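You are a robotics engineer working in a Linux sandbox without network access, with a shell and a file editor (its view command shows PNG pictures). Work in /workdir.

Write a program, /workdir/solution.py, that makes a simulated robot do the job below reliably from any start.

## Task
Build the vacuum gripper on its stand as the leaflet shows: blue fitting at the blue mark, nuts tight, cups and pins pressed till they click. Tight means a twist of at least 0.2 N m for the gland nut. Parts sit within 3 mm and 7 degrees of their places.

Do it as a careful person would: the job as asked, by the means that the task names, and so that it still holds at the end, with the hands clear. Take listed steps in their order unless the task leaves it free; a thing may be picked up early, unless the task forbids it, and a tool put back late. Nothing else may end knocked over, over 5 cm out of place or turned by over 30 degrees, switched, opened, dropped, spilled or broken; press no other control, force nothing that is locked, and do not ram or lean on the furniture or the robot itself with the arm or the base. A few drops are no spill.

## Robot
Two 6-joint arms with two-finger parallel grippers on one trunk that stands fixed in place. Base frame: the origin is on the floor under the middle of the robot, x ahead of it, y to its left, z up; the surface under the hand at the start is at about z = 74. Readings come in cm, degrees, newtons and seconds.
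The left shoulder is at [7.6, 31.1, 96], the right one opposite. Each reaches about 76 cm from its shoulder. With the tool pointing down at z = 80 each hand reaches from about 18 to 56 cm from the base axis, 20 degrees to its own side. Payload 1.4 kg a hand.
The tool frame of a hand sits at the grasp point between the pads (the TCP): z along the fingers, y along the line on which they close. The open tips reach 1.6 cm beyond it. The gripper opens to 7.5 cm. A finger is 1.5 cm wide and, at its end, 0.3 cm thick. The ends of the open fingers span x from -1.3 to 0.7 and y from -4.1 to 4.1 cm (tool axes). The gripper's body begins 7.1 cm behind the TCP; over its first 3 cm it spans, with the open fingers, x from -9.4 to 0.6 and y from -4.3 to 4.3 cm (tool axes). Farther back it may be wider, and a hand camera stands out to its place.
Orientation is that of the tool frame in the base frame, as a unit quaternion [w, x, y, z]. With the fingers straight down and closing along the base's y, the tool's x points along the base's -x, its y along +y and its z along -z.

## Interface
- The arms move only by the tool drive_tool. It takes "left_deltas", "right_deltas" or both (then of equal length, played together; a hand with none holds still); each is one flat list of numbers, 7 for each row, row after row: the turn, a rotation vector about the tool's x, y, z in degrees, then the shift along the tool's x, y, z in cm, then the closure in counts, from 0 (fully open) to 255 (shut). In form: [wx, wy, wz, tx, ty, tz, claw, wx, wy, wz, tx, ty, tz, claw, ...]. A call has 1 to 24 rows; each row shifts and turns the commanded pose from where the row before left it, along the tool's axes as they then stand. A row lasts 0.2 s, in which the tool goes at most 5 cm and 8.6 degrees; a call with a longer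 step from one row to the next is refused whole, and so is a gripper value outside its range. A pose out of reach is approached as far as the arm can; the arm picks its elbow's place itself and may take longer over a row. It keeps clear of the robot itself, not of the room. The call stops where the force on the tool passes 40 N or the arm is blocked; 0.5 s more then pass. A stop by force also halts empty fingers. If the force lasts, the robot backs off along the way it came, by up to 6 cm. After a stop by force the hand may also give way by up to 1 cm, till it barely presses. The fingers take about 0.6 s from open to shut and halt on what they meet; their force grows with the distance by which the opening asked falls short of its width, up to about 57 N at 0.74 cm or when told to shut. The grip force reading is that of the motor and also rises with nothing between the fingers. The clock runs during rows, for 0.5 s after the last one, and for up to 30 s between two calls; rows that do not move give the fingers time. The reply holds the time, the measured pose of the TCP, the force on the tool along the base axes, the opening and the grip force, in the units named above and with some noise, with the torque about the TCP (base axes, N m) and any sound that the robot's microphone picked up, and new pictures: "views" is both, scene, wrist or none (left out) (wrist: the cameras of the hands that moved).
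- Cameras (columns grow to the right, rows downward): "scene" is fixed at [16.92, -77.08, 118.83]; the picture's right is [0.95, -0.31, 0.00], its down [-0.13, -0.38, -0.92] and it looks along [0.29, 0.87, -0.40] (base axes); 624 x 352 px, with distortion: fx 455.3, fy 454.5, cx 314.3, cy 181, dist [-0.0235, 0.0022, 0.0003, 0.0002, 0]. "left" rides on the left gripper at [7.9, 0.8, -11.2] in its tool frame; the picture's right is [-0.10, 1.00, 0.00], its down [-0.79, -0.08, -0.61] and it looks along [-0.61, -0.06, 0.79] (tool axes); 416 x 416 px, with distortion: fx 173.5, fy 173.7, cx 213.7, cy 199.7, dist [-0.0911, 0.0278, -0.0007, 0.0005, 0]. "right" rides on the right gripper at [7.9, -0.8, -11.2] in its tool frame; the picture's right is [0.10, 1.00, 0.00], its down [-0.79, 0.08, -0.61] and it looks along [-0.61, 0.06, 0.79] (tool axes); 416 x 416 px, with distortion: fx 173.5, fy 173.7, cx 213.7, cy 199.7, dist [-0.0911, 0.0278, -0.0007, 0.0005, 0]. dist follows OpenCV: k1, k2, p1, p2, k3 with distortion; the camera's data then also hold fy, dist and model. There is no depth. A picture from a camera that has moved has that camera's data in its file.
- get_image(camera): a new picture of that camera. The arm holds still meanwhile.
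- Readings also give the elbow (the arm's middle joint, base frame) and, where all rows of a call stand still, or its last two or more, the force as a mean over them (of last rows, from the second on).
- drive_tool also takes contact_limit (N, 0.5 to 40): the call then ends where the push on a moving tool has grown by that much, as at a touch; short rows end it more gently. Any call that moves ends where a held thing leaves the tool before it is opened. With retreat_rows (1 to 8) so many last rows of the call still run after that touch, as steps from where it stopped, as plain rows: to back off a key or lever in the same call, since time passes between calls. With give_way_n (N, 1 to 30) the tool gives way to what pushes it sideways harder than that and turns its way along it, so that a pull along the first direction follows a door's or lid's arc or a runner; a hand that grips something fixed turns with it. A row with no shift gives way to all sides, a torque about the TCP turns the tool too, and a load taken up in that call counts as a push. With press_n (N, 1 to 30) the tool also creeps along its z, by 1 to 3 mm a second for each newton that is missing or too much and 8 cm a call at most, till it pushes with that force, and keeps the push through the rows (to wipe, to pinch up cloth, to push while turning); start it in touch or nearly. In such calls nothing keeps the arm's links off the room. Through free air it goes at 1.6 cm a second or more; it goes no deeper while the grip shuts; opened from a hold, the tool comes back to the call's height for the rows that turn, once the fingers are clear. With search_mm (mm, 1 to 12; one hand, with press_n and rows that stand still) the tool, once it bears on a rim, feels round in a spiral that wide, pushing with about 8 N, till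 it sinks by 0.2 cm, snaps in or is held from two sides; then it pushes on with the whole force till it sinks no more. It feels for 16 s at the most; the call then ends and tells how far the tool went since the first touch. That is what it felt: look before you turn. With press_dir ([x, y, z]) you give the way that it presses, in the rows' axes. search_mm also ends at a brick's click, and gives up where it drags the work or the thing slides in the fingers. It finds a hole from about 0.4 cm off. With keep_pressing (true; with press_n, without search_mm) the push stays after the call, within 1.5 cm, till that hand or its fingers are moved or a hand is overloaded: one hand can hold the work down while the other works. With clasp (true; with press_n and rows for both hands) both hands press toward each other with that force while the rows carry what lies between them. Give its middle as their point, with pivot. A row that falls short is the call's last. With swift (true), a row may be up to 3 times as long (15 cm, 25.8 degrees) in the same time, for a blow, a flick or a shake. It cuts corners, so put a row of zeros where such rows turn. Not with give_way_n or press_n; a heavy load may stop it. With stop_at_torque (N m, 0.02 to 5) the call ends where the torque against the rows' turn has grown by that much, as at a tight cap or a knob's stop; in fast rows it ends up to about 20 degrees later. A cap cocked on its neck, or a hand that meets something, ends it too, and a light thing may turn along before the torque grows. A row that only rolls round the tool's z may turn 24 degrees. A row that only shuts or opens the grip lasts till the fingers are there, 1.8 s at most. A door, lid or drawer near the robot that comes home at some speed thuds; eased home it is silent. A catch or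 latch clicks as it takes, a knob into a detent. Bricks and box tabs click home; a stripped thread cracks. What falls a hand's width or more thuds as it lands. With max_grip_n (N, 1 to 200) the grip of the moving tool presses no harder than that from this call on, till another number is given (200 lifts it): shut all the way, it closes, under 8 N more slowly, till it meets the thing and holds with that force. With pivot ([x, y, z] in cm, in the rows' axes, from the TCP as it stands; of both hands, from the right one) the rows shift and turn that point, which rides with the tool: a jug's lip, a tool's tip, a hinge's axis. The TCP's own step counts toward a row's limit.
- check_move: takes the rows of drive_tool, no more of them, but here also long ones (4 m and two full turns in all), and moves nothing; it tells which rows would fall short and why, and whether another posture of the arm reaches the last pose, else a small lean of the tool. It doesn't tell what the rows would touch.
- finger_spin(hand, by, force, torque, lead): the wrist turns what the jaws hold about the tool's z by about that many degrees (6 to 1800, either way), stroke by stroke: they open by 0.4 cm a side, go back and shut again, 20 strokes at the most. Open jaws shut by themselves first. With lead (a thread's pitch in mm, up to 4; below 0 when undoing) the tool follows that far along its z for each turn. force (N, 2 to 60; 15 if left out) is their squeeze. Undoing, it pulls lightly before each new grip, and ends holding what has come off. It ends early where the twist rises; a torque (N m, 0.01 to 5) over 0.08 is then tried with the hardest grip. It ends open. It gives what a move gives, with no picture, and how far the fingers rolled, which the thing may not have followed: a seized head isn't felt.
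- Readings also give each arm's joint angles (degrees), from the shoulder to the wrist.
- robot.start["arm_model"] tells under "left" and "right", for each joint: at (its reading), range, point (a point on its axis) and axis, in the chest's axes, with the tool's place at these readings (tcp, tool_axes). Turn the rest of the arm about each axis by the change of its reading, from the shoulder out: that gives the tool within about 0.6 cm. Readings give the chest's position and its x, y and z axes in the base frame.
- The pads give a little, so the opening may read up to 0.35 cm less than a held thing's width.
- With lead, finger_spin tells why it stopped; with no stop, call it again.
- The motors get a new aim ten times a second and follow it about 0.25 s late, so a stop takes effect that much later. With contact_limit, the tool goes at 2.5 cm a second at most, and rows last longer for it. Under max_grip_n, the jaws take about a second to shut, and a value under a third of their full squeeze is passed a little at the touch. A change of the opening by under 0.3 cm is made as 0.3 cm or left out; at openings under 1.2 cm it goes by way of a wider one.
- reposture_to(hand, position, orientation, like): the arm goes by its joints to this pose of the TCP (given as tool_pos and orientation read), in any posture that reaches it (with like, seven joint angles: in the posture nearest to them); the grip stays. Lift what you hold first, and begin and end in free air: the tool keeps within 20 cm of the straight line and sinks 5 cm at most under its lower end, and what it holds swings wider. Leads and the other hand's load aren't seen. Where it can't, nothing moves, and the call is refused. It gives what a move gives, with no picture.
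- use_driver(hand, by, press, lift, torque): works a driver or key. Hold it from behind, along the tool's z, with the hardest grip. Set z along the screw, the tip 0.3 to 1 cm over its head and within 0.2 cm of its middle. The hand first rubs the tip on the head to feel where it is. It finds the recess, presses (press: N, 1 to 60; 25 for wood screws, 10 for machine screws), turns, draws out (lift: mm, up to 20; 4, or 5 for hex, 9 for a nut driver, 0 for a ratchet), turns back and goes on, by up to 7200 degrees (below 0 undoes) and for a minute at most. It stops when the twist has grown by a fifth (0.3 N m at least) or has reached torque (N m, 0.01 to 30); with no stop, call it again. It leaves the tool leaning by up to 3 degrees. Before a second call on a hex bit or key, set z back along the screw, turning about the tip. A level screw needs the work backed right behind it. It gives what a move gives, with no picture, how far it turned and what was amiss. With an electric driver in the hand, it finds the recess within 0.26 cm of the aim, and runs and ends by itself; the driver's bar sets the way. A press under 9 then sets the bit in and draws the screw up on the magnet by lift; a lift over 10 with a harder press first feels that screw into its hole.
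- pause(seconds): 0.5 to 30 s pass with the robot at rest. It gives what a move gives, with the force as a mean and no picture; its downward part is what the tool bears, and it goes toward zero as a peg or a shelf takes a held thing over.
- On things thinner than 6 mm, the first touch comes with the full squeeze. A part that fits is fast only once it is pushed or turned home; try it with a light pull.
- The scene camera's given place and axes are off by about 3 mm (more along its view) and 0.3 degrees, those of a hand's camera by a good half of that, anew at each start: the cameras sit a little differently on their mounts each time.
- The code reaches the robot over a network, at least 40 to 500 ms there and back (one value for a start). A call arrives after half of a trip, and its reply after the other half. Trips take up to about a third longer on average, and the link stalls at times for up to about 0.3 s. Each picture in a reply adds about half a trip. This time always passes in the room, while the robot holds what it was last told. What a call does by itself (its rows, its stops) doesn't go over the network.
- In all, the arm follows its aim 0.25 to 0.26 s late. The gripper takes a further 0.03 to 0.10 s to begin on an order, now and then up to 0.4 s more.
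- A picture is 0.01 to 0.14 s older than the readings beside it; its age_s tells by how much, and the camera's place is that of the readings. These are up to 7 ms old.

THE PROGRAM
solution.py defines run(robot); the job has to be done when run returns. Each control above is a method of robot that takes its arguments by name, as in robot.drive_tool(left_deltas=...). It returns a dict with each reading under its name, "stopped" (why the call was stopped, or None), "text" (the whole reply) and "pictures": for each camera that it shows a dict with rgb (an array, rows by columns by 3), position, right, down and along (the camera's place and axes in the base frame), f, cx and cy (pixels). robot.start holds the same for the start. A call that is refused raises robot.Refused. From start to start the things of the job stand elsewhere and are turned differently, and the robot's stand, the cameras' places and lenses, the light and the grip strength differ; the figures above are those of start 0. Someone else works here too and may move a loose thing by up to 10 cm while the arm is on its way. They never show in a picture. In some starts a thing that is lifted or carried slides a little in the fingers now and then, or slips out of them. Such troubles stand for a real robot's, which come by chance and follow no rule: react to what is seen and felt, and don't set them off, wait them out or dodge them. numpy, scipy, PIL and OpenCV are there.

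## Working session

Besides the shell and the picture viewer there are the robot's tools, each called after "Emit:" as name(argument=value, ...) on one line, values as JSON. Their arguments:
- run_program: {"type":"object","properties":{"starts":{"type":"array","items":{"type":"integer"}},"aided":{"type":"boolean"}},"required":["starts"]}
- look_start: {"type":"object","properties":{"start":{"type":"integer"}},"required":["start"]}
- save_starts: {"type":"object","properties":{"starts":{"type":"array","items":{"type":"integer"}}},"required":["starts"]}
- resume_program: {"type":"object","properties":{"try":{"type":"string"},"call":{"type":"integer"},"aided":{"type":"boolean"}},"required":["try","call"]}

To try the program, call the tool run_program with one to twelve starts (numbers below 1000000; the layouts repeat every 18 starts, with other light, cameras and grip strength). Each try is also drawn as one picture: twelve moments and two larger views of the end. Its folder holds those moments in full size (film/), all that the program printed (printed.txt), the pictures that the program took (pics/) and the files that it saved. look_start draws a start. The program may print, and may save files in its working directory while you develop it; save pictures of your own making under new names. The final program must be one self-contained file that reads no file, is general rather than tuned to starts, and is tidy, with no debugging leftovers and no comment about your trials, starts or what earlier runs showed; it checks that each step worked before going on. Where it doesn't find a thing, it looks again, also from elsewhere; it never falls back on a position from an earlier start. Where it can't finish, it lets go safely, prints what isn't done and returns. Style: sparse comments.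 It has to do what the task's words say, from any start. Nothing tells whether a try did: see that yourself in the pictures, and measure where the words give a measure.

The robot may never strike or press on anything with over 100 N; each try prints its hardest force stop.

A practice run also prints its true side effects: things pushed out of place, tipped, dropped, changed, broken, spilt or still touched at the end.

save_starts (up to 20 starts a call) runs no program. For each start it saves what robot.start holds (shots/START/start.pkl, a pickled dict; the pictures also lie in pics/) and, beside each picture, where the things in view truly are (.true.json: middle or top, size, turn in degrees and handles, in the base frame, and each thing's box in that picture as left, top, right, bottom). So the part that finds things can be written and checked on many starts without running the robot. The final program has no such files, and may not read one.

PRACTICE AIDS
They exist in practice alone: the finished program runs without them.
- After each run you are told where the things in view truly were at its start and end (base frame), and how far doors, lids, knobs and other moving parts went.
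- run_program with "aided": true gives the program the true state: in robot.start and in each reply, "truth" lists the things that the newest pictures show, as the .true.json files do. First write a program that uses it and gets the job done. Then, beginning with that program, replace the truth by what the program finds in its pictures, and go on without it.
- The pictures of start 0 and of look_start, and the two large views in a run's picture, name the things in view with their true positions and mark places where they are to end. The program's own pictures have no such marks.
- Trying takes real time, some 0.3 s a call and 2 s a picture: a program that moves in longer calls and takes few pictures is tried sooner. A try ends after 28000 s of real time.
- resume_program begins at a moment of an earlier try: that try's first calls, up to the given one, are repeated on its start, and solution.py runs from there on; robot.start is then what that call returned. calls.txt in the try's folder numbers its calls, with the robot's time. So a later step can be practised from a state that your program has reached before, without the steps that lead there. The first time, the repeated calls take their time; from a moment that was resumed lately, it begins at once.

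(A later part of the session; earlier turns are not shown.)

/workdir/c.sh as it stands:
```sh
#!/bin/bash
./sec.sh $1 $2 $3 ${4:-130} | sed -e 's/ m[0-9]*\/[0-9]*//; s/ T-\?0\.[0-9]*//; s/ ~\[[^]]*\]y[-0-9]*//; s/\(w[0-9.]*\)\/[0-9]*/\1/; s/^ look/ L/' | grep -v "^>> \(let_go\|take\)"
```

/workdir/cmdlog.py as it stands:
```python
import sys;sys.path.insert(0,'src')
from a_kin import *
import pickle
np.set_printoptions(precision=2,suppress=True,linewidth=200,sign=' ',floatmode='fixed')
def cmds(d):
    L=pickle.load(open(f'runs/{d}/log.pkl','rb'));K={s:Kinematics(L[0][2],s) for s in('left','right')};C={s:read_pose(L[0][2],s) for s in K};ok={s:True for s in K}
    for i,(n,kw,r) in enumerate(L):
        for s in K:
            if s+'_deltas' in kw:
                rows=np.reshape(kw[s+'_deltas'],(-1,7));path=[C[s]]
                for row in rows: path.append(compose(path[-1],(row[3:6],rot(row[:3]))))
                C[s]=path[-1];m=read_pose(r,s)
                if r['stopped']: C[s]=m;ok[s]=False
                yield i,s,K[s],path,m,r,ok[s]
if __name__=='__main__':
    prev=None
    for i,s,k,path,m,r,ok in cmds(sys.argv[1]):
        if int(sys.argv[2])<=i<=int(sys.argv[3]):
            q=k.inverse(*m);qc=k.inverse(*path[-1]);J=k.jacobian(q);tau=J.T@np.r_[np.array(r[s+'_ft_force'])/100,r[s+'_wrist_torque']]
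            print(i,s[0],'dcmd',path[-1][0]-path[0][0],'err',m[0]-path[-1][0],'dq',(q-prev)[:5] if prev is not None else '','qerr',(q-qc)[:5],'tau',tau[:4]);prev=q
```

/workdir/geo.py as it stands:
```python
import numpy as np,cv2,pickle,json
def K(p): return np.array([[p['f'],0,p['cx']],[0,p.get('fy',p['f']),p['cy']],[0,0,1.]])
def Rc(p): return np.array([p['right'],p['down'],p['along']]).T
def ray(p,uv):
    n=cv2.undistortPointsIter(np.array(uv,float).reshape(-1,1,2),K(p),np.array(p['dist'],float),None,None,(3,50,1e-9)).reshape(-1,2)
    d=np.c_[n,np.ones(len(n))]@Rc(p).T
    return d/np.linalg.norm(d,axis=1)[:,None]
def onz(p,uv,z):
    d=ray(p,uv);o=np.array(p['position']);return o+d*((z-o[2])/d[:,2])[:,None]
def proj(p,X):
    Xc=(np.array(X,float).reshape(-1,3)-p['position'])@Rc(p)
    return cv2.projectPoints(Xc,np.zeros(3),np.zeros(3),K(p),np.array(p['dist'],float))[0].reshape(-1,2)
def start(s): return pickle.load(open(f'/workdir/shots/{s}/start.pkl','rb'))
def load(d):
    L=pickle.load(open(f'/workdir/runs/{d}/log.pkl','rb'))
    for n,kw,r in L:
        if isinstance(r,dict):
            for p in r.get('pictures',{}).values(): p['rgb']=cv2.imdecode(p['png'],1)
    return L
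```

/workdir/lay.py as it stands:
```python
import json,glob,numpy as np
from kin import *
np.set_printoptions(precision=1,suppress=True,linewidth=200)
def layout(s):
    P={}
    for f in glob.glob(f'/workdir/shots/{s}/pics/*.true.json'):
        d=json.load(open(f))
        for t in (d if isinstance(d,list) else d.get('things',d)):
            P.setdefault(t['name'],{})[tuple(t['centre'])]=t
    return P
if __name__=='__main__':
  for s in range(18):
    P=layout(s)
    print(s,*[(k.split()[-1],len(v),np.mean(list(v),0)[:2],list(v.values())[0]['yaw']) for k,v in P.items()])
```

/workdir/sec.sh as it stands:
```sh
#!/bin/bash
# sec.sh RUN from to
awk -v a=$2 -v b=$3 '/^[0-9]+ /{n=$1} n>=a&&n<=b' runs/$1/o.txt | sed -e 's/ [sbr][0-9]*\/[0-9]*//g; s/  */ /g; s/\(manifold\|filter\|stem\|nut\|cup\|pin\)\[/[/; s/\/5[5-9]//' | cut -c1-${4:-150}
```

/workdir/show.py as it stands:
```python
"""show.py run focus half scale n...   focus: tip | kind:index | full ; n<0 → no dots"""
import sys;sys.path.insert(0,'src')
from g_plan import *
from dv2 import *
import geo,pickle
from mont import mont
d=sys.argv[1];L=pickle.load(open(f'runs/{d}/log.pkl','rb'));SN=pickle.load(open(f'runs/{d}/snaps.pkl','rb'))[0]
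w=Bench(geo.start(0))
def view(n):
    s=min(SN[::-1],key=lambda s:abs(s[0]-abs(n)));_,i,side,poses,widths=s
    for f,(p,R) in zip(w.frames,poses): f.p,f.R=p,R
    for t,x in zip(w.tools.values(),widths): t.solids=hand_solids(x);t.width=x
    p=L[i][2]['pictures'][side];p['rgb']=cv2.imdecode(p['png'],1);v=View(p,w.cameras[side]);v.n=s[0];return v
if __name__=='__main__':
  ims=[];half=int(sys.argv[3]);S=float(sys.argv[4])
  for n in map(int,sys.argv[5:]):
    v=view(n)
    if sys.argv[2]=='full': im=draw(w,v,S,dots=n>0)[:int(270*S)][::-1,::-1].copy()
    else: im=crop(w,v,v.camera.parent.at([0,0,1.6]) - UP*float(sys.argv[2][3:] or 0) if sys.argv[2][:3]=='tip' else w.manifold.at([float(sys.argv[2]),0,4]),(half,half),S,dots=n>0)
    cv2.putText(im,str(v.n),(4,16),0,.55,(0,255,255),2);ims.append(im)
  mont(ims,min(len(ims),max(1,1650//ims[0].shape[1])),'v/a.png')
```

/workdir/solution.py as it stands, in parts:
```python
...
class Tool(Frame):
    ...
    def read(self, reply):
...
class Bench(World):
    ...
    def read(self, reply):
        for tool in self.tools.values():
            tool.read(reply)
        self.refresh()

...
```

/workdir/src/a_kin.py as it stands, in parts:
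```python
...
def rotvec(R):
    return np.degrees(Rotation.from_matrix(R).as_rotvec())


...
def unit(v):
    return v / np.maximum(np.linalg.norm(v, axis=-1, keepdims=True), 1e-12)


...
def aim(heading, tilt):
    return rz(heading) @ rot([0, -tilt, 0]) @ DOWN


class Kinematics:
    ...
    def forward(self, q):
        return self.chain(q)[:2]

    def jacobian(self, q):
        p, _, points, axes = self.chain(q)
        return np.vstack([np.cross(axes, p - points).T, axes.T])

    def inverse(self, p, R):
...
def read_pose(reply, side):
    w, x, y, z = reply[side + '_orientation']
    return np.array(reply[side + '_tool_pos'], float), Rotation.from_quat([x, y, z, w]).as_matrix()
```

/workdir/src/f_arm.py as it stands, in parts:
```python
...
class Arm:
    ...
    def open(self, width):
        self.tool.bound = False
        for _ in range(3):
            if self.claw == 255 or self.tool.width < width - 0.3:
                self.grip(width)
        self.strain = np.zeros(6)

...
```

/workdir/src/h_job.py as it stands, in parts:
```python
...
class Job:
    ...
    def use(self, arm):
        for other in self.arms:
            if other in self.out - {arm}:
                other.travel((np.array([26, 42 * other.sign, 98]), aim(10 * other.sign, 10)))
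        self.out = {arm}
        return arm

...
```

View /workdir/v/a.png

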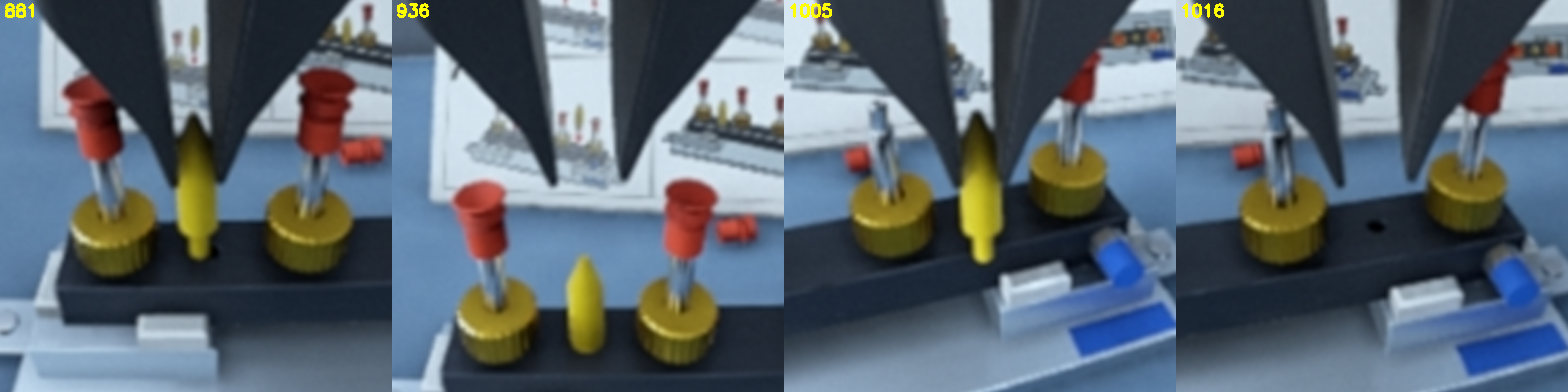

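```bash
cd /workdir; ./c.sh 012_start14 942 1003 | grep -v "^ L" | cut -c1-62 | sed 's/ w1.*//' | paste - - | column -t -s$'\t';  ./c.sh 012_start14 110 135 | grep -v "^ L" | sed 's/ w0.*//'| paste - - | column -t -s$'\t'; OMP_NUM_THREADS=1 python t_plan.py 14
```

```text
14 l (-2, 180, -15) 0 0 0.5s | filter l20/10/-10 l35/0/-20 stem l20/10/-10 l35/0/-30 nut l25/-30/-10 r30/0/20 cup l30/-40/-10 r30/0/30 pin l25/10/0 0.44 l35/0/0 0.65 0.5sbash: column: command not found
bash: column: command not found
```

```bash
cd /workdir; ./c.sh 012_start14 942 985 | grep -v "^ L" | sed 's/ w1.*//; s/F\[[^ ]* [^ ]* /F/; s/ l [0-9]*r//' | paste - - ;  ./c.sh 012_start14 110 130 | grep -v "^ L" | sed 's/ w0.*//; s/F\[[^ ]* [^ ]* /F/; s/ l [0-9]*r//'| paste - - 
```

```text
942 [-28.06 .38 1.51][.2 -.9] F-4]	943 [6.25 -.21 4.47][.4 -3.9] F3]
>> feed left pin . 1.2 0.8 @943 3219s	944 [6.17 .51 3.27][-.5 -.8] F-2]
945 [5.97 -.19 2.25][.2 .8] F-1]	946 [6.07 -.09 2.37][-.2 .6] F0]
947 [6.08 -.06 1.90][-.2 .5] F6]	949 [6.17 .00 2.00][-.7 -.2] F15]
951 [6.06 -.11 1.89][-.6 -.2] F6]	952 [6.14 -.07 1.85][-.8 -.6] F10]
954 [6.21 -.06 1.99][-.9 -.9] F6]	956 [6.15 -.11 1.89][-.8 -.8] F6]
958 [6.22 -.06 1.88][-.8 -1.0] F6]	959 [6.18 .02 1.95][-.9 -1.5] F12]
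961 [6.29 -.03 1.98][-1.0 -1.8] F7]	963 [6.31 -.02 2.00][-1.0 -2.7] F16]
965 [6.20 -.07 1.90][-.4 -2.8] F10]	967 [6.37 .08 1.96][-.6 -3.3] F3]
968 [6.46 .24 3.35][-.7 -3.6] F-3]	>> feed left pin . 1.2 0.8 @968 3313s
969 [6.40 -.11 2.95][-.1 -.1] F-1]	970 [5.91 -.42 2.67][.3 .5] F-2]
971 [6.16 .13 2.45][-.3 -.2] F0]	972 [5.97 -.09 2.00][-.0 .1] F2]
973 [6.01 .00 1.94][-.2 -.3] F2]	974 [6.07 .01 1.91][-.3 -.5] F5]
975 [6.19 .08 1.96][-.6 -.9] F12]	977 [6.22 -.04 1.88][-.4 -.3] F2]
978 [6.22 .02 1.85][-.5 -.4] F2]	979 [6.20 .15 2.04][-.6 -.7] F9]
981 [6.24 -.03 1.88][-.6 -.4] F8]	983 [6.38 .14 2.11][-.5 -.6] F11]
985 [6.31 .05 2.05][-.1 -.4] F9]	
110 [-3.03 -.27 5.27][-.5 -1.2] F2]	>> feed left stem . 1.1 0.3 @110 299s
111 [-2.86 .27 4.62][-.2 -.5] F-1]	112 [-3.43 -.36 3.20][.4 .6] F0]
113 [-3.08 -.06 3.26][-.0 -.6] F-0]	114 [-3.15 .11 3.00][-.0 -.6] F3]
115 [-3.08 .16 2.94][-.1 -.7] F6]	116 [-2.95 .34 3.00][-.2 -1.1] F10]
118 [-3.08 .27 3.01][-.2 -1.5] F2]	119 [-3.08 .42 2.93][-.2 -1.6] F3]
120 [-3.00 .51 2.99][-.3 -1.8] F7]	122 [-3.01 .46 3.01][-.4 -2.2] F8]
124 [-2.99 .42 2.98][-.4 -2.4] F5]	125 [-2.94 .53 3.02][-.7 -2.7] F10]
127 [-2.97 .28 2.97][-.5 -2.4] F1]	128 [-2.90 .62 3.00][-.8 -2.6] F4]
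129 [-2.85 .72 2.96][-.9 -2.7] F3]	130 [-2.80 .83 3.02][-.9 -2.9] F2]
```

```bash
cd /workdir; cat > t8.py <<'E'
from cmdlog import *
import matplotlib; matplotlib.use('Agg')
import matplotlib.pyplot as plt
E
python t8.py 2>&1 | tail -1; cat > t8.py <<'E'
from cmdlog import *
D={}
for d in ('012_start1','012_start2','012_start14','012_start17'):
    prev={};clock=0
    for i,s,k,path,m,r,ok in cmds(d):
        q=k.inverse(*m);Q=[k.inverse(*p) for p in path]
        if q is None or any(x is None for x in Q): continue
        J=k.jacobian(q);tau=-J.T@np.r_[np.array(r[s+'_ft_force'])/100,r[s+'_wrist_torque']]
        D.setdefault((d,s),[]).append(dict(i=i,q=q,Q=np.array(Q),tau=tau,ok=ok,F=np.array(r[s+'_ft_force']),w=r[s+'_gripper_width'],stop=bool(r['stopped']),t=r['clock'],p=m[0],J=J))
pickle.dump(D,open('joint.pkl','wb'))
for key,A in D.items():
    if key[1]!='left': continue
    A=[a for a in A if a['ok']]
    lag=np.array([a['Q'][-1]-a['q'] for a in A])[1:];dq=np.diff([a['q'] for a in A],axis=0);tau=np.array([a['tau'] for a in A])[1:];last=np.array([a['Q'][-1]-a['Q'][max(-3,-len(a['Q']))] for a in A])[1:]
    free=np.array([a['F'][2]<5.5 for a in A])[1:]
    print(key,len(A))
    for j in range(6):
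        o=[]
        for sg in (1,-1):
            m=free&(sg*last[:,j]>.1)&(np.abs(dq[:,j])>.15)
            o.append('n%3d lag %5.2f±%.2f tau %5.2f±%.2f'%(m.sum(),np.median(lag[m,j]),lag[m,j].std(),np.median(tau[m,j]),tau[m,j].std()))
        c=np.polyfit(tau[free,j],lag[free,j],1)
        print(' j%d'%(j+1),*o,'slope %.2f res %.2f'%(c[0],(lag[free,j]-np.polyval(c,tau[free,j])).std()))
E
OMP_NUM_THREADS=1 python t8.py
```

```text
ModuleNotFoundError: No module named 'matplotlib'
('012_start1', 'left') 200
 j1 n 14 lag  0.11±0.08 tau -0.14±0.35 n 19 lag -0.00±0.13 tau -0.13±0.29 slope 0.00 res 0.12
 j2 n 99 lag  0.26±0.23 tau  0.66±0.73 n 34 lag -0.06±0.30 tau -0.83±1.12 slope 0.06 res 0.29
 j3 n 99 lag -0.18±0.41 tau  0.35±0.85 n 36 lag -0.47±0.43 tau -0.76±1.08 slope 0.01 res 0.48
 j4 n 30 lag  1.17±0.62 tau  0.11±1.11 n114 lag -0.20±0.47 tau -0.17±0.79 slope 0.09 res 0.69
 j5 n  6 lag  0.39±0.08 tau -0.06±0.19 n 16 lag -0.50±0.93 tau  0.00±0.16 slope 2.33 res 0.52
 j6 n 30 lag  0.69±1.00 tau  0.01±0.21 n 29 lag -0.29±0.71 tau -0.02±0.11 slope -1.20 res 0.69
('012_start2', 'left') 18
 j1 n  0 lag   nan±nan tau   nan±nan n  0 lag   nan±nan tau   nan±nan slope -0.71 res 4.82
 j2 n  0 lag   nan±nan tau   nan±nan n  0 lag   nan±nan tau   nan±nan slope -132.87 res 44.47
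 j3 n  0 lag   nan±nan tau   nan±nan n  0 lag   nan±nan tau   nan±nan slope -8.33 res 14.64
 j4 n  0 lag   nan±nan tau   nan±nan n  0 lag   nan±nan tau   nan±nan slope 44.04 res 38.19
 j5 n  0 lag   nan±nan tau   nan±nan n  0 lag   nan±nan tau   nan±nan slope 2.20 res 1.68
 j6 n  0 lag   nan±nan tau   nan±nan n  0 lag   nan±nan tau   nan±nan slope 24.52 res 5.16
('012_start14', 'left') 276
 j1 n 19 lag  0.14±0.09 tau  0.26±0.28 n 10 lag -0.03±0.15 tau -0.22±0.26 slope 0.02 res 0.11
 j2 n114 lag  0.42±0.61 tau  0.60±1.27 n 35 lag  0.27±0.68 tau -1.00±1.61 slope -0.01 res 0.67
 j3 n105 lag -0.66±1.02 tau  0.63±1.64 n 69 lag -1.08±1.26 tau -2.04±1.67 slope 0.07 res 1.22
 j4 n 54 lag  1.62±0.87 tau -1.38±1.50 n126 lag -0.10±0.80 tau  0.00±1.49 slope -0.14 res 1.15
 j5 n 15 lag  0.31±0.22 tau -0.05±0.11 n 23 lag -0.51±0.61 tau -0.08±0.12 slope 1.17 res 0.41
 j6 n 29 lag  0.88±1.07 tau  0.07±0.30 n 22 lag -0.47±0.83 tau -0.09±0.23 slope 2.12 res 0.61
('012_start17', 'left') 262
 j1 n 29 lag  0.15±0.18 tau -0.07±0.33 n 39 lag  0.06±0.15 tau -0.10±0.27 slope 0.06 res 0.20
 j2 n 75 lag  0.19±0.28 tau  0.78±1.03 n 64 lag -0.29±0.26 tau  0.52±1.12 slope 0.04 res 0.33
 j3 n119 lag  0.04±0.46 tau  0.80±1.31 n 34 lag -0.36±0.70 tau -0.92±1.59 slope 0.03 res 0.55
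 j4 n 66 lag  0.72±0.71 tau  1.04±1.68 n 87 lag -0.41±0.54 tau -0.09±0.94 slope 0.08 res 0.75
 j5 n 29 lag  0.66±0.28 tau  0.11±0.13 n 31 lag -0.13±0.34 tau -0.01±0.12 slope 1.81 res 0.35
 j6 n 52 lag  1.17±1.12 tau -0.11±0.29 n 44 lag -0.67±1.09 tau  0.06±0.16 slope -2.03 res 1.02
numpy/_core/fromnumeric.py:3860: RuntimeWarning: Mean of empty slice.
  return _methods._mean(a, axis=axis, dtype=dtype,
numpy/_core/_methods.py:144: RuntimeWarning: invalid value encountered in scalar divide
  ret = ret.dtype.type(ret / rcount)
numpy/_core/_methods.py:222: RuntimeWarning: Degrees of freedom <= 0 for slice
  ret = _var(a, axis=axis, dtype=dtype, out=out, ddof=ddof,
numpy/_core/_methods.py:180: RuntimeWarning: invalid value encountered in divide
  arrmean = um.true_divide(arrmean, div, out=arrmean,
numpy/_core/_methods.py:214: RuntimeWarning: invalid value encountered in scalar divide
  ret = ret.dtype.type(ret / rcount)
```

```bash
cd /workdir; cat > t9.py <<'E'
import pickle,numpy as np,warnings;warnings.simplefilter('ignore')
np.set_printoptions(precision=2,suppress=True,linewidth=200,sign=' ',floatmode='fixed')
D=pickle.load(open('joint.pkl','rb'))
for key,ns in ((('012_start14','left'),(110,111,112,113,114,943,944,945,946,947,969,970,971,972)),):
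    A=D[key]
    for a,b in zip(A,A[1:]):
        if b['i'] in ns: print(b['i'],len(b['Q'])-1,'cmd',(b['Q'][-1]-b['Q'][0])[:5],'got',(b['q']-a['q'])[:5],'lag',(b['Q'][-1]-b['q'])[1:4],'tau',b['tau'][1:4])
print(b['q'])
E
python t9.py
```

```text
110 15 cmd [ 35.13   0.56 -10.02   9.57   6.01] got [35.18 -0.17 -9.58 10.51  5.65] lag [ 0.29 -1.05  0.36] tau [ 1.09  1.28  0.74]
111 3 cmd [-0.37  2.48 -2.28  1.54 -0.76] got [-0.24  2.57 -3.00  1.07 -0.08] lag [ 0.20 -0.33  0.83] tau [-1.60 -3.29 -2.58]
112 4 cmd [-0.07  0.29  2.07 -2.56  0.31] got [-0.27  0.11  2.83 -1.82 -0.01] lag [ 0.39 -1.10  0.10] tau [ 0.90  2.08  1.62]
113 2 cmd [ 0.22  0.29 -0.64 -0.50 -0.47] got [ 0.34 -0.03 -0.19 -0.66  0.01] lag [ 0.70 -1.55  0.25] tau [ 0.37  1.14  0.93]
114 3 cmd [-0.03  0.32  0.87 -0.96  0.01] got [-0.17  0.64 -0.51 -0.04 -0.08] lag [ 0.38 -0.18 -0.67] tau [ 1.55  0.63 -0.13]
943 16 cmd [ 39.14  16.26 -35.68  20.29  14.40] got [ 39.37  15.68 -35.88  21.69  14.36] lag [ 0.95 -1.06 -0.28] tau [ 1.58  1.20  0.46]
944 3 cmd [ -1.61   9.00 -15.89  11.93  -3.99] got [ -1.84   8.60 -14.83   9.69  -3.46] lag [ 1.35 -2.12  1.95] tau [-1.99 -2.82 -2.40]
945 3 cmd [ 0.27 -0.84  2.41 -1.97 -0.05] got [ 0.19  0.69  0.55  0.56 -0.34] lag [-0.18 -0.26 -0.57] tau [ 1.33  3.32  3.44]
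946 2 cmd [ 0.07  0.72 -0.62 -0.62 -0.03] got [ 0.00 -0.05 -0.63 -0.29 -0.17] lag [ 0.58 -0.26 -0.90] tau [-1.16 -2.64 -2.75]
947 3 cmd [ 0.03  0.09  1.28 -1.20  0.11] got [ 0.05 -0.08  1.62 -1.29  0.01] lag [ 0.75 -0.61 -0.80] tau [ 4.20  3.69  2.11]
969 1 cmd [ -0.83   9.05 -17.52  13.22  -2.46] got [ -0.71   8.36 -16.33  12.36  -2.03] lag [ 0.73 -1.82  1.71] tau [-1.10 -1.14 -0.86]
970 2 cmd [-0.16 -0.69  1.62 -1.90  0.53] got [-0.23 -1.16  2.55 -0.84  0.05] lag [ 1.20 -2.75  0.64] tau [ 0.46  2.26  2.83]
971 3 cmd [-0.13  0.73  0.51 -1.81  0.31] got [-0.24  0.90 -0.94 -1.24  0.04] lag [ 1.02 -1.30  0.07] tau [-1.48 -2.87 -3.04]
972 3 cmd [ 0.09 -0.68  1.56 -1.14 -0.04] got [ 0.04 -0.73  2.26 -1.00  0.02] lag [ 1.08 -2.00 -0.08] tau [ 2.24  3.33  3.04]
[-31.52 -12.02 112.39  66.51  87.51 -23.95]
```

```bash
cd /workdir; cat > t9.py <<'E'
import pickle,numpy as np,warnings;warnings.simplefilter('ignore')
np.set_printoptions(precision=2,suppress=True,linewidth=200,sign=' ',floatmode='fixed')
D=pickle.load(open('joint.pkl','rb'));ALL=[]
for key,A in D.items():
    s=np.zeros(6);rows=[];z=[]
    for a,b in zip(A,A[1:]):
        s0=s.copy()
        for d in np.diff(b['Q'],axis=0): s=np.clip(s+d/np.array([.1,.25,.2,.45,.4,.6]),-1,1)
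        cmd=b['Q'][-1]-b['Q'][0];got=b['q']-a['q']
        if a['stop'] or b['stop'] or max(a['F'][2],b['F'][2])>5 or 2.45<a['w']<2.7 or 2.45<b['w']<2.7: continue
        if np.abs(cmd).max()<1e-6:
            if b['w']<a['w']: z.append(got)
            continue
        if np.abs(cmd).max()<5 and abs(a['w']-b['w'])<.2: rows.append((cmd-got,s-s0,cmd,np.radians(b['J'][:3])@(cmd-got)))
    R=np.array([r[:3] for r in rows]);ALL.append(R)
    k=(R[:,0]*R[:,1]).sum(0)/(R[:,1]**2).sum(0)
    print(key[0][9:],key[1][0],len(R),'play',k,'res',(R[:,0]-k*R[:,1]).std(0),'still',np.std(z,0))
R=np.vstack(ALL);k=(R[:,0]*R[:,1]).sum(0)/(R[:,1]**2).sum(0);E=R[:,0]-k*R[:,1];print(k);print(np.corrcoef(E.T)[1:4,1:4])
for j in (1,2,3):
    X=np.c_[R[:,1,1:4],R[:,2,1:4],np.ones(len(R))];c=np.linalg.lstsq(X,R[:,0,j],rcond=None)[0];print(j+1,c,(R[:,0,j]-X@c).std())
    for lo,hi in((0,.1),(.1,.4),(.4,1),(1,5)):
        m=(np.abs(R[:,2,j])>lo)&(np.abs(R[:,2,j])<hi);print('   ',lo,hi,m.sum(),'%.2f'%E[m,j].std(),end='')
    print()
E
python t9.py
```

```text
1 r 35 play [ 0.04  0.21  0.02  0.46  0.35  1.21] res [ 0.11  0.12  0.26  0.25  0.10  1.15] still nan
1 l 125 play [ 0.03  0.24  0.11  0.63  0.37  0.52] res [ 0.13  0.23  0.41  0.72  0.70  0.76] still [ 0.05  0.13  0.20  0.16  0.12  0.04]
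2 r 42 play [ 0.01  0.21  0.13  0.86  0.35  1.10] res [ 0.08  0.16  0.36  0.50  0.18  0.87] still [ 0.13  0.09  0.15  0.13  0.07  0.08]Traceback (most recent call last):
  File "/workdir/t9.py", line 16, in <module>
    k=(R[:,0]*R[:,1]).sum(0)/(R[:,1]**2).sum(0)
       ~^^^^^
IndexError: too many indices for array: array is 1-dimensional, but 2 were indexed
```

```bash
cd /workdir; sed -i "s/^    R=np.array(\[r\[:3\]/    if len(rows)<9: continue\n    R=np.array([r[:3]/" t9.py; python t9.py | tail -n +4; cat exp_arm.py | head -30; ls runs/004_start0 runs/010_start0
```

```text
14 r 23 play [-0.03   nan  0.07  0.72  0.25  0.58] res [ 0.15   nan  0.30  0.32  0.14  0.08] still [ 0.06  0.05  0.08  0.17  0.09  0.05]
14 l 232 play [ 0.03  0.23  0.07  0.80  0.46  1.26] res [ 0.08  0.28  0.64  0.75  0.37  0.90] still [ 0.06  0.13  0.35  0.31  0.12  0.07]
17 r 79 play [ 0.01  0.26  0.12  0.58  0.37  0.91] res [ 0.10  0.16  0.32  0.33  0.10  1.13] still [ 0.07  0.07  0.06  0.10  0.13  0.03]
17 l 70 play [ 0.02  0.18  0.14  0.63  0.43  0.78] res [ 0.09  0.23  0.49  0.38  0.15  0.99] still [ 0.05  0.11  0.11  0.09  0.11  0.04]
[ 0.02  0.23  0.08  0.72  0.40  0.90]
[[ 1.00 -0.76  0.44]
 [-0.76  1.00 -0.54]
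 [ 0.44 -0.54  1.00]]
2 [ 0.22 -0.05  0.03  0.06  0.12  0.06 -0.02] 0.22809063186648196
    0 0.1 72 0.20    0.1 0.4 212 0.21    0.4 1 242 0.25    1 5 80 0.28
3 [-0.04  0.07 -0.07 -0.09 -0.17 -0.15 -0.02] 0.4831937812627897
    0 0.1 66 0.40    0.1 0.4 215 0.38    0.4 1 207 0.51    1 5 118 0.66
4 [ 0.26 -0.06  0.62  0.15  0.15  0.11 -0.07] 0.5889172602187503
    0 0.1 29 0.60    0.1 0.4 99 0.69    0.4 1 227 0.59    1 5 251 0.67

np.set_printoptions(precision=2, suppress=True, linewidth=200)
class Arm:
    def __init__(s, robot, h):
        s.robot, s.h = robot, h
        s.r = robot.start
        s.k = Kinematics(s.r, h)
        s.p, s.R = read_pose(s.r, h)
        s.claw = 0
    def go(s, p, R=None, views=None, step=3., hold=0, **kw):
        R = s.R if R is None else R
        p = np.array(p, float)
        q0, q1 = s.k.inverse(s.p, s.R), s.k.inverse(p, R)
        n = 1
        while True:
            path = [(s.p, s.R)] + [s.k.forward(q0 + (q1 - q0) * i / n) for i in range(1, n)] + [(p, R)]
            rows = [list(rotvec(a[1].T @ b[1])) + list(a[1].T @ (b[0] - a[0])) + [s.claw] for a, b in zip(path, path[1:])]
            if all(np.linalg.norm(r[:3]) < 8 and np.linalg.norm(r[3:6]) < step for r in rows): break
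            n += 1
        rows += [[0] * 6 + [s.claw]] * hold
        for i in range(0, len(rows), 24):
            a = {s.h + '_deltas': [float(x) for r in rows[i:i + 24] for x in r]}
            if views and i + 24 >= len(rows): a['views'] = views
            s.r = s.robot.drive_tool(**a, **kw)
        s.p, s.R = p, R
        s.robot.note(cmd=(s.h, p, R))
        pm, Rm = read_pose(s.r, s.h)
        if s.r['stopped'] or np.linalg.norm(pm - p) > 1.5: print(s.h, 'go', p, 'err', pm - p, rotvec(Rm @ R.T), s.r['stopped'])
        return s.r
runs/004_start0:
calls.txt
film
film.png
log.pkl
pics
printed.txt
solution.py

runs/010_start0:
c.pkl
calls.txt
film
film.png
pics
printed.txt
solution.py
```

```bash
cd /workdir; cat src/a_kin.py > solution.py; cat >> solution.py <<'E'

import pickle
def run(robot):
    h='left';k=Kinematics(robot.start,h);C=[read_pose(robot.start,h)];log=[]
    def rec(tag,r): log.append((tag,r['clock'],C[0],read_pose(r,h),r[h+'_ft_force'],r[h+'_wrist_torque'],r[h+'_joint angles']))
    def go(path,tag,hold=0,**kw):
        path=C+path;rows=[np.r_[rotvec(a[1].T@b[1]),a[1].T@(b[0]-a[0]),100] for a,b in zip(path,path[1:])]+[np.r_[np.zeros(6),100]]*hold
        r=robot.drive_tool(left_deltas=np.ravel(rows).tolist(),**kw);C[0]=path[-1];rec(tag,r)
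    rng=np.random.default_rng(0)
    for p,R in (((54,10,88),aim(-10,35)),((44,8,86),aim(-20,15))):
        p=np.array(p,float);go([k.forward(q) for q in np.linspace(k.inverse(*C[0]),k.inverse(p,R),23)[1:]],'far')
        for i in range(5): rec('p',robot.pause(seconds=.5))
        for n in (3,10):
          for d in ([0,0,-.4],[0,0,-.4],[0,0,-.4],[0,0,-.4],[0,0,-.4],[.3,-.1,0],[.3,-.1,0],[-.3,.1,0],[-.3,.1,0],[0,0,2]):
            go([(C[0][0]+np.array(d)*(i+1)/n,R) for i in range(n)],'m%d %s'%(n,d))
            for i in range(3): rec('p',robot.pause(seconds=.5))
    pickle.dump((robot.start['arm_model'],log),open('e.pkl','wb'))
E
cat > t10.py <<'E'
from cmdlog import *
import geo
_,log=pickle.load(open(f'runs/{sys.argv[1]}/e.pkl','rb'));k=Kinematics(geo.start(0),'left')
for tag,t,c,m,F,T,ja in log:
    u=unit(np.r_[c[0][:2]-k.base,0]);e=m[0]-c[0];lag=k.inverse(*c)-k.inverse(*m)
    print('\n%-18s'%tag.replace(' ','') if tag!='p' else '','%5.2f %5.2f %3.0f'%(e@u,e[2],F@u),lag[1:4] if tag!='p' else '',end='|')
E
```

```text
(no output)
```

Emit:
run_program(starts=[14], aided=true)

```text
start 14: the program ran to its end; ended at 229 s after 172 calls; force stops 0; side effects: none; picture: runs/013_start14/film.png
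truly, at the start (base frame, cm): gripper manifold middle [41.5, 14.5, 75.5], turned 129.0 degrees; bronze filter middle [48.6, 39.4, 76.4], turned -54.0 degrees; cup stem middle [55.8, 44.7, 77.3], turned -54.0 degrees; bronze filter middle [50.9, 36.1, 76.4], turned -54.0 degrees; cup stem middle [58.2, 41.5, 77.3], turned -54.0 degrees; bronze filter middle [53.3, 32.9, 76.4], turned -54.0 degrees; cup stem middle [60.5, 38.3, 77.3], turned -54.0 degrees; bronze filter middle [55.7, 29.7, 76.4], turned -54.0 degrees; cup stem middle [62.9, 35.0, 77.3], turned -54.0 degrees; gland nut middle [41.5, -11.2, 75.5], turned -101.0 degrees; suction cup middle [47.2, -12.3, 75.8], turned -101.0 degrees; gland nut middle [40.5, -15.9, 75.5], turned -101.0 degrees; suction cup middle [46.2, -17.0, 75.8], turned -101.0 degrees; gland nut middle [39.6, -20.6, 75.5], turned -101.0 degrees; suction cup middle [45.3, -21.7, 75.8], turned -101.0 degrees; gland nut middle [38.6, -25.3, 75.5], turned -101.0 degrees
truly, at the end (base frame, cm): gripper manifold middle [41.5, 14.5, 75.5], turned 129.0 degrees; bronze filter middle [48.6, 39.4, 76.4], turned -54.0 degrees; cup stem middle [55.8, 44.7, 77.3], turned -54.0 degrees; bronze filter middle [50.9, 36.1, 76.4], turned -54.0 degrees; cup stem middle [58.2, 41.5, 77.3], turned -54.0 degrees; bronze filter middle [53.3, 32.9, 76.4], turned -54.0 degrees; cup stem middle [60.5, 38.3, 77.3], turned -54.0 degrees; bronze filter middle [55.7, 29.7, 76.4], turned -54.0 degrees; cup stem middle [62.9, 35.0, 77.3], turned -54.0 degrees; gland nut middle [41.5, -11.2, 75.5], turned -101.0 degrees; suction cup middle [47.2, -12.3, 75.8], turned -101.0 degrees; gland nut middle [40.5, -15.9, 75.5], turned -101.0 degrees; suction cup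 middle [46.2, -17.0, 75.8], turned -101.0 degrees; gland nut middle [39.6, -20.6, 75.5], turned -101.0 degrees; suction cup middle [45.3, -21.7, 75.8], turned -101.0 degrees; gland nut middle [38.6, -25.3, 75.5], turned -101.0 degrees
```

```bash
cd /workdir; python t10.py 013_start14
```

```text
far                -0.26  0.11  -9 [-0.08  0.79 -1.63]| -0.20  0.10  -8 | -0.19  0.11  -7 | -0.18  0.11  -7 | -0.18  0.11  -7 | -0.17  0.11  -6 |
m3[0,0,-0.4]       -0.13  0.29  -1 [ 0.11  0.70 -1.28]| -0.11  0.27  -1 | -0.12  0.26  -1 | -0.12  0.24  -1 |
m3[0,0,-0.4]       -0.13  0.29  -0 [ 0.10  0.74 -1.32]| -0.13  0.28  -0 | -0.13  0.26  -1 | -0.13  0.25  -1 |
m3[0,0,-0.4]       -0.12  0.19  -1 [ 0.04  0.60 -1.10]| -0.11  0.19  -1 | -0.12  0.17  -1 | -0.12  0.16  -1 |
m3[0,0,-0.4]       -0.30  0.08   1 [ 0.09  0.40 -1.32]| -0.27  0.09   2 | -0.28  0.08   2 | -0.28  0.07   2 |
m3[0,0,-0.4]       -0.17  0.20  -1 [ 0.10  0.57 -1.24]| -0.19  0.15   1 | -0.22  0.11   1 | -0.23  0.10   0 |
m3[0.3,-0.1,0]     -0.05  0.18  -9 [ 0.17  0.19 -0.45]| -0.03  0.18  -9 | -0.03  0.18  -8 | -0.03  0.18  -8 |
m3[0.3,-0.1,0]      0.18  0.28  -9 [ 0.11  0.31  0.00]|  0.18  0.26  -7 |  0.18  0.25  -8 |  0.18  0.25  -7 |
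m3[-0.3,0.1,0]     -0.18 -0.39   9 [-0.45  0.15 -0.44]| -0.19 -0.36   9 | -0.19 -0.35   9 | -0.19 -0.35   8 |
m3[-0.3,0.1,0]     -0.31 -0.40   9 [-0.32 -0.02 -0.59]| -0.29 -0.38  10 | -0.29 -0.38   8 | -0.29 -0.38   8 |
m3[0,0,2]           0.13 -0.29   1 [-0.25 -0.38  0.94]| -0.01 -0.31   0 |  0.01 -0.29   1 |  0.01 -0.27   2 |
m10[0,0,-0.4]       0.00  0.07   4 [ 0.05  0.09 -0.12]|  0.00  0.07   4 | -0.01  0.07   3 | -0.01  0.07   3 |
m10[0,0,-0.4]      -0.27  0.13   1 [ 0.33 -0.04 -0.75]| -0.28  0.13   2 | -0.28  0.12   1 | -0.28  0.12   2 |
m10[0,0,-0.4]      -0.19  0.37  -0 [ 0.47  0.22 -0.94]| -0.20  0.35  -0 | -0.21  0.34  -2 | -0.21  0.32  -1 |
m10[0,0,-0.4]      -0.17  0.32  -0 [ 0.40  0.21 -0.87]| -0.17  0.31  -1 | -0.17  0.29  -2 | -0.18  0.28  -2 |
m10[0,0,-0.4]      -0.23  0.35  -3 [ 0.49  0.17 -1.02]| -0.23  0.34  -4 | -0.23  0.33  -4 | -0.23  0.33  -3 |
m10[0.3,-0.1,0]    -0.14  0.28  -9 [ 0.50 -0.16 -0.35]| -0.13  0.28  -8 | -0.13  0.28  -7 | -0.12  0.28  -6 |
m10[0.3,-0.1,0]     0.16  0.50  -6 [ 0.52  0.03  0.13]|  0.16  0.49  -6 |  0.16  0.49  -6 |  0.16  0.48  -6 |
m10[-0.3,0.1,0]     0.18  0.17   5 [-0.25  0.83 -0.55]|  0.17  0.17   7 |  0.16  0.17   5 |  0.16  0.16   5 |
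m10[-0.3,0.1,0]    -0.30 -0.23   9 [-0.16  0.09 -0.81]| -0.30 -0.23   9 | -0.30 -0.22   8 | -0.31 -0.22   8 |
m10[0,0,2]          0.09 -0.14   1 [-0.29  0.15  0.16]|  0.07 -0.09   0 |  0.07 -0.06   0 |  0.09 -0.04   1 |
far                 0.14 -0.13  -1 [-0.11 -0.15  0.56]|  0.06 -0.12  -2 |  0.07 -0.11  -2 |  0.07 -0.10  -1 |  0.08 -0.09  -1 |  0.10 -0.08  -1 |
m3[0,0,-0.4]       -0.00  0.23   2 [-0.02  0.59 -0.78]| -0.00  0.22   1 | -0.01  0.21   2 | -0.02  0.21   1 |
m3[0,0,-0.4]       -0.07  0.23  -2 [ 0.03  0.52 -0.88]| -0.07  0.23  -3 | -0.07  0.22  -3 | -0.07  0.21  -2 |
m3[0,0,-0.4]       -0.24  0.29   2 [ 0.34  0.16 -0.94]| -0.21  0.29   1 | -0.22  0.28   1 | -0.22  0.27   1 |
m3[0,0,-0.4]       -0.09  0.42  -2 [ 0.22  0.66 -1.21]| -0.07  0.40  -1 | -0.08  0.39  -2 | -0.08  0.38  -2 |
m3[0,0,-0.4]       -0.08  0.32  -1 [ 0.04  0.73 -1.21]| -0.08  0.31   0 | -0.09  0.30  -0 | -0.10  0.29  -1 |
m3[0.3,-0.1,0]     -0.18  0.16  -6 [ 0.23  0.01 -0.58]| -0.18  0.16  -5 | -0.17  0.16  -6 | -0.17  0.16  -5 |
m3[0.3,-0.1,0]     -0.14  0.05  -8 [ 0.30 -0.39  0.02]| -0.13  0.06  -7 | -0.12  0.06  -7 | -0.11  0.06  -7 |
m3[-0.3,0.1,0]     -0.05 -0.08   5 [-0.33  0.39 -0.51]| -0.06 -0.08   5 | -0.06 -0.08   4 | -0.06 -0.08   4 |
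m3[-0.3,0.1,0]     -0.18 -0.18  10 [-0.59  0.63 -0.99]| -0.18 -0.16   8 | -0.18 -0.15   9 | -0.18 -0.15   7 |
m3[0,0,2]           0.19 -0.30  -0 [-0.55  0.19  0.40]|  0.08 -0.26   4 |  0.08 -0.25   4 |  0.09 -0.24   3 |
m10[0,0,-0.4]       0.00  0.04   3 [-0.27  0.55 -0.62]|  0.01  0.04  -4 |  0.02  0.05  -3 |  0.02  0.05  -3 |
m10[0,0,-0.4]      -0.20  0.09   3 [ 0.03  0.21 -0.77]| -0.21  0.08   3 | -0.22  0.07   4 | -0.22  0.07   2 |
m10[0,0,-0.4]      -0.10  0.18 -10 [-0.03  0.51 -0.92]| -0.09  0.17  -8 | -0.08  0.17  -7 | -0.07  0.17  -6 |
m10[0,0,-0.4]      -0.02  0.33  -1 [ 0.01  0.80 -1.14]| -0.02  0.32  -1 | -0.03  0.31  -2 | -0.04  0.30  -2 |
m10[0,0,-0.4]      -0.12  0.16  -0 [ 0.02  0.38 -0.83]| -0.12  0.15  -1 | -0.12  0.14  -1 | -0.12  0.13  -1 |
m10[0.3,-0.1,0]     0.03  0.18  -9 [ 0.14  0.19 -0.29]|  0.07  0.08  -8 |  0.08  0.08  -8 |  0.08  0.08  -6 |
m10[0.3,-0.1,0]     0.17  0.16  -9 [ 0.06  0.25  0.03]|  0.17  0.16  -8 |  0.18  0.16  -7 |  0.18  0.16  -7 |
m10[-0.3,0.1,0]    -0.14 -0.21   9 [-0.46  0.32 -0.55]| -0.14 -0.20   8 | -0.15 -0.20   8 | -0.15 -0.20   8 |
m10[-0.3,0.1,0]    -0.17 -0.26   9 [-0.63  0.49 -0.77]| -0.17 -0.26   9 | -0.17 -0.26   8 | -0.17 -0.25   7 |
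m10[0,0,2]          0.13 -0.39   2 [-0.67  0.20  0.31]|  0.11 -0.37   2 |  0.12 -0.36   2 |  0.12 -0.34   1 |
```

```bash
cd /workdir; python - <<'E'
s=open('solution.py').read()
i=s.index("    for p,R in (((54")
s=s[:i]+'''    for p,R in (((52,10,90),aim(-10,30)),):
        p=np.array(p,float);go([k.forward(q) for q in np.linspace(k.inverse(*C[0]),k.inverse(p,R),23)[1:]],'far')
        q=k.inverse(p,R)
        for j,d in ((1,.25),(2,.3),(3,.4),(0,.15),(4,.3)):
          for sg in [1]*9+[-1]*9:
            q=q+np.eye(6)[j]*d*sg;go([k.forward(q)],'j%d %+.2f'%(j+1,d*sg))
        for j,d in ((1,.06),):
          for sg in [1]*20:
            q=q+np.eye(6)[j]*d*sg;go([k.forward(q)],'j%d %+.2f'%(j+1,d*sg))
    pickle.dump((robot.start['arm_model'],log),open('e.pkl','wb'))
'''
open('solution.py','w').write(s)
E
cat > t11.py <<'E'
from cmdlog import *
import geo,itertools
_,log=pickle.load(open(f'runs/{sys.argv[1]}/e.pkl','rb'));k=Kinematics(geo.start(0),'left')
Q=np.array([k.inverse(*l[3]) for l in log]);d=np.diff(Q,axis=0)
for tag,g in itertools.groupby(range(len(d)),lambda i:log[i+1][0][:2]+log[i+1][0][-3:]):
    g=list(g);print(tag)
    for j in range(5): print('  ',j+1,' '.join('%4d'%round(100*x) for x in d[g,j]))
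E
```

```text
(no output)
```

Emit:
run_program(starts=[14], aided=true)

```text
start 14: the program ran to its end; ended at 96 s after 111 calls; force stops 0; side effects: none; picture: runs/014_start14/film.png
truly, at the start (base frame, cm): gripper manifold middle [41.5, 14.5, 75.5], turned 129.0 degrees; bronze filter middle [48.6, 39.4, 76.4], turned -54.0 degrees; cup stem middle [55.8, 44.7, 77.3], turned -54.0 degrees; bronze filter middle [50.9, 36.1, 76.4], turned -54.0 degrees; cup stem middle [58.2, 41.5, 77.3], turned -54.0 degrees; bronze filter middle [53.3, 32.9, 76.4], turned -54.0 degrees; cup stem middle [60.5, 38.3, 77.3], turned -54.0 degrees; bronze filter middle [55.7, 29.7, 76.4], turned -54.0 degrees; cup stem middle [62.9, 35.0, 77.3], turned -54.0 degrees; gland nut middle [41.5, -11.2, 75.5], turned -101.0 degrees; suction cup middle [47.2, -12.3, 75.8], turned -101.0 degrees; gland nut middle [40.5, -15.9, 75.5], turned -101.0 degrees; suction cup middle [46.2, -17.0, 75.8], turned -101.0 degrees; gland nut middle [39.6, -20.6, 75.5], turned -101.0 degrees; suction cup middle [45.3, -21.7, 75.8], turned -101.0 degrees; gland nut middle [38.6, -25.3, 75.5], turned -101.0 degrees
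truly, at the end (base frame, cm): gripper manifold middle [41.5, 14.5, 75.5], turned 129.0 degrees; bronze filter middle [48.6, 39.4, 76.4], turned -54.0 degrees; cup stem middle [55.8, 44.7, 77.3], turned -54.0 degrees; bronze filter middle [50.9, 36.1, 76.4], turned -54.0 degrees; cup stem middle [58.2, 41.5, 77.3], turned -54.0 degrees; bronze filter middle [53.3, 32.9, 76.4], turned -54.0 degrees; cup stem middle [60.5, 38.3, 77.3], turned -54.0 degrees; bronze filter middle [55.7, 29.7, 76.4], turned -54.0 degrees; cup stem middle [62.9, 35.0, 77.3], turned -54.0 degrees; gland nut middle [41.5, -11.2, 75.5], turned -101.0 degrees; suction cup middle [47.2, -12.3, 75.8], turned -101.0 degrees; gland nut middle [40.5, -15.9, 75.5], turned -101.0 degrees; suction cup middle [46.2, -17.0, 75.8], turned -101.0 degrees; gland nut middle [39.6, -20.6, 75.5], turned -101.0 degrees; suction cup middle [45.3, -21.7, 75.8], turned -101.0 degrees; gland nut middle [38.6, -25.3, 75.5], turned -101.0 degrees
```

```bash
cd /workdir; python t11.py 014_start14
```

```text
j2.25
   1   -2    7   -4   -3   -3    7   12  -15    2    1   -5    6    7   -8    1    1    3   -9
   2    3   43   -3   12   39   17   41   10   22   19   -4   -8  -42  -15    0  -24  -20  -23
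   3   46  -52   20   38   -2  -11   -4   21   15  -60  -21   17   48  -10  -29    7  -14    1
   4  -59    0   -6    0  -27   22   -8    6  -20   14    0    2   -1  -13   26  -17   21  -17
   5   14    7   -3   -2   -7    7   17   -4    8   -3   -3   -3   14   -1  -10   11   -6   -4
j3.30
   1   -3    8   -1   10   -5    7   -1   -7    1   -6    8   -8   -6    2   -2    7   -4    2
   2  -46  -35   17   12  -13   -5    1   -2    8   -9   18   -3    6   -6   -2   -1   -3   12
   3   91   84  -14  -64  103   52  -13   77    9  -22  -97   -8  -54   13  -64  -16  -33  -83
   4   -7  -23   21    5  -18   -9    1    1    9   -8   17   -4   10  -18    1    7   -2    8
   5   -1    7   -8    8   -5    0    3   -3    7   -3    0  -11    0    4   -5    7    1    0
j4.40
   1   -5   -1    4   -3    6    8   -1  -11    9    2   -4    1  -10    5    3   -3   -1    6
   2   -1   -6    8   -5    5   -7    1   10   -6   10    2   -7   10    5   -3   -9    7    0
   3   56   19  -25   14  -12   13   -4  -28    8  -41    4   37  -44   11   34   39  -43  -41
   4    7    5   38   39   46   19   31   94   20   21   18  -30  -29  -26  -69  -68  -26   -8
   5   -2    9   -8   -7    3    5    3   -5   -5    7    2    1   -8    6    1    2   -1    4
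j1.15
   1   13   15    9   16   17   15   10   14    9   -5  -13   -7  -15  -12    1  -22  -12  -33
   2   -2   -2   -2    4    0   -2    3  -13    9   -9    0   14   -8   -3    5   -5   -2    5
   3   41   17   12    3    8    5  -12   11    8   13  -14  -37    9    5  -13   12    7    9
   4  -27  -13    2   -5    0   -2   10  -25    9  -20    3   23  -16   -3   12  -14    5   -3
   5    3    7   -2    5  -11    4    2  -10    5  -10    0   11  -12   -3   14    6   -6    0
j5.30
   1    5   -6    3    1   -9   13   -1   -6   -6   17    5   -3   -8   -8   10   -1   -7    4
   2    3   -9    9   -8   -4    3   -1   15   -8   12    5   -8   -3    4   -9   -2   -6    1
   3  -52   12    0   27   29   -9    3 -105   20  -16   -6   66   15   -9   20    5   10   -4
   4    1  -13   15  -16    2    8   -8   24  -20   20    2   -6   -7    8  -17    4  -15    3
   5    6    3   40   49   -1   41   28   24   14   10    5    5  -21  -39   -8  -25  -38  -36
j2.06
   1   -2    0   -4    9   -1   -1    0    1    1    0   -5    4   -6   -1   -1    3   10   -6   -9   11
   2    4    0   -4    9   -7   -1   12    4   -2    0    5   26    1   -3    5   12   -7   -3   12    5
   3  -35   -2   15    8   20    3  -15   -4    5    2   -9  -33   25    7   24  -11    9    7    2    8
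   4    4    2    1    8  -13   -3   14    0   -3   -2  -17    7   -5   -4   -3   -1   -1   -5   19   13
   5   -1    0   -6    5    0   -1   -3    0    0    0  -31    2  -10    0    0    1    5   -3  -18    9
```

```bash
cd /workdir; ./c.sh 012_start14 883 1003 | grep "^ L\|^>> feed" | sed 's/^ L \[[^]]*\]//; s/ m[0-9]*//; s/ !cup//; s/\]\[.*//; s/>> feed.*@/\n@/; s/ [0-9]*s$//' | tr -d '\n' | sed 's/@/\n@/g'; python show.py 012_start14 tip2.5 32 6 945 948 953 976
```

```text
 [-6.39 -.01 2.03 [-6.38 -.01 2.03 [-6.36 -.02 2.04 [-6.36 -.01 2.04 [-6.20 -.03 2.04 [-6.19 -.02 2.04 [-6.18 -.02 2.05 [-5.45 -.13 2.07 [-6.32 .05 2.05 [-6.35 .08 3.25
@907 [-6.32 -.74 2.40 [-6.17 -.17 2.03 [-6.17 -.15 2.04 [-6.17 -.15 2.04 [-6.17 -.15 2.05 [-6.17 -.13 2.05 [-6.17 -.10 2.05 [-6.20 .21 1.34 [-6.20 .21 1.29 [-6.19 .20 1.04 [-6.19 .20 .86 [-6.17 .04 .85 [-6.18 .04 .85 [-6.18 .05 .86 [-28.12 .54 1.43 [6.52 -.28 4.42
@943 [5.81 -.39 1.99 [6.09 -.10 1.96 [6.10 -.10 1.96 [6.10 -.07 1.96 [6.11 -.06 1.97 [6.11 -.06 1.97 [6.13 -.03 1.97 [6.16 .00 1.96 [6.17 .02 1.96 [6.18 .03 1.96 [6.48 .22 3.27
@968 [5.94 -.75 2.56 [6.03 -.11 1.98 [6.14 .02 1.98 [6.14 .02 1.99 [6.15 .02 1.98 [6.15 .03 1.98 [6.15 .03 1.98 [6.16 .04 1.97 [6.17 .05 1.97 [6.18 .05 1.98 [6.56 .52 3.65
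@997 [5.47 -1.80 1.48 [5.68 -1.40 1.83 [5.69 -1.48 1.91
```

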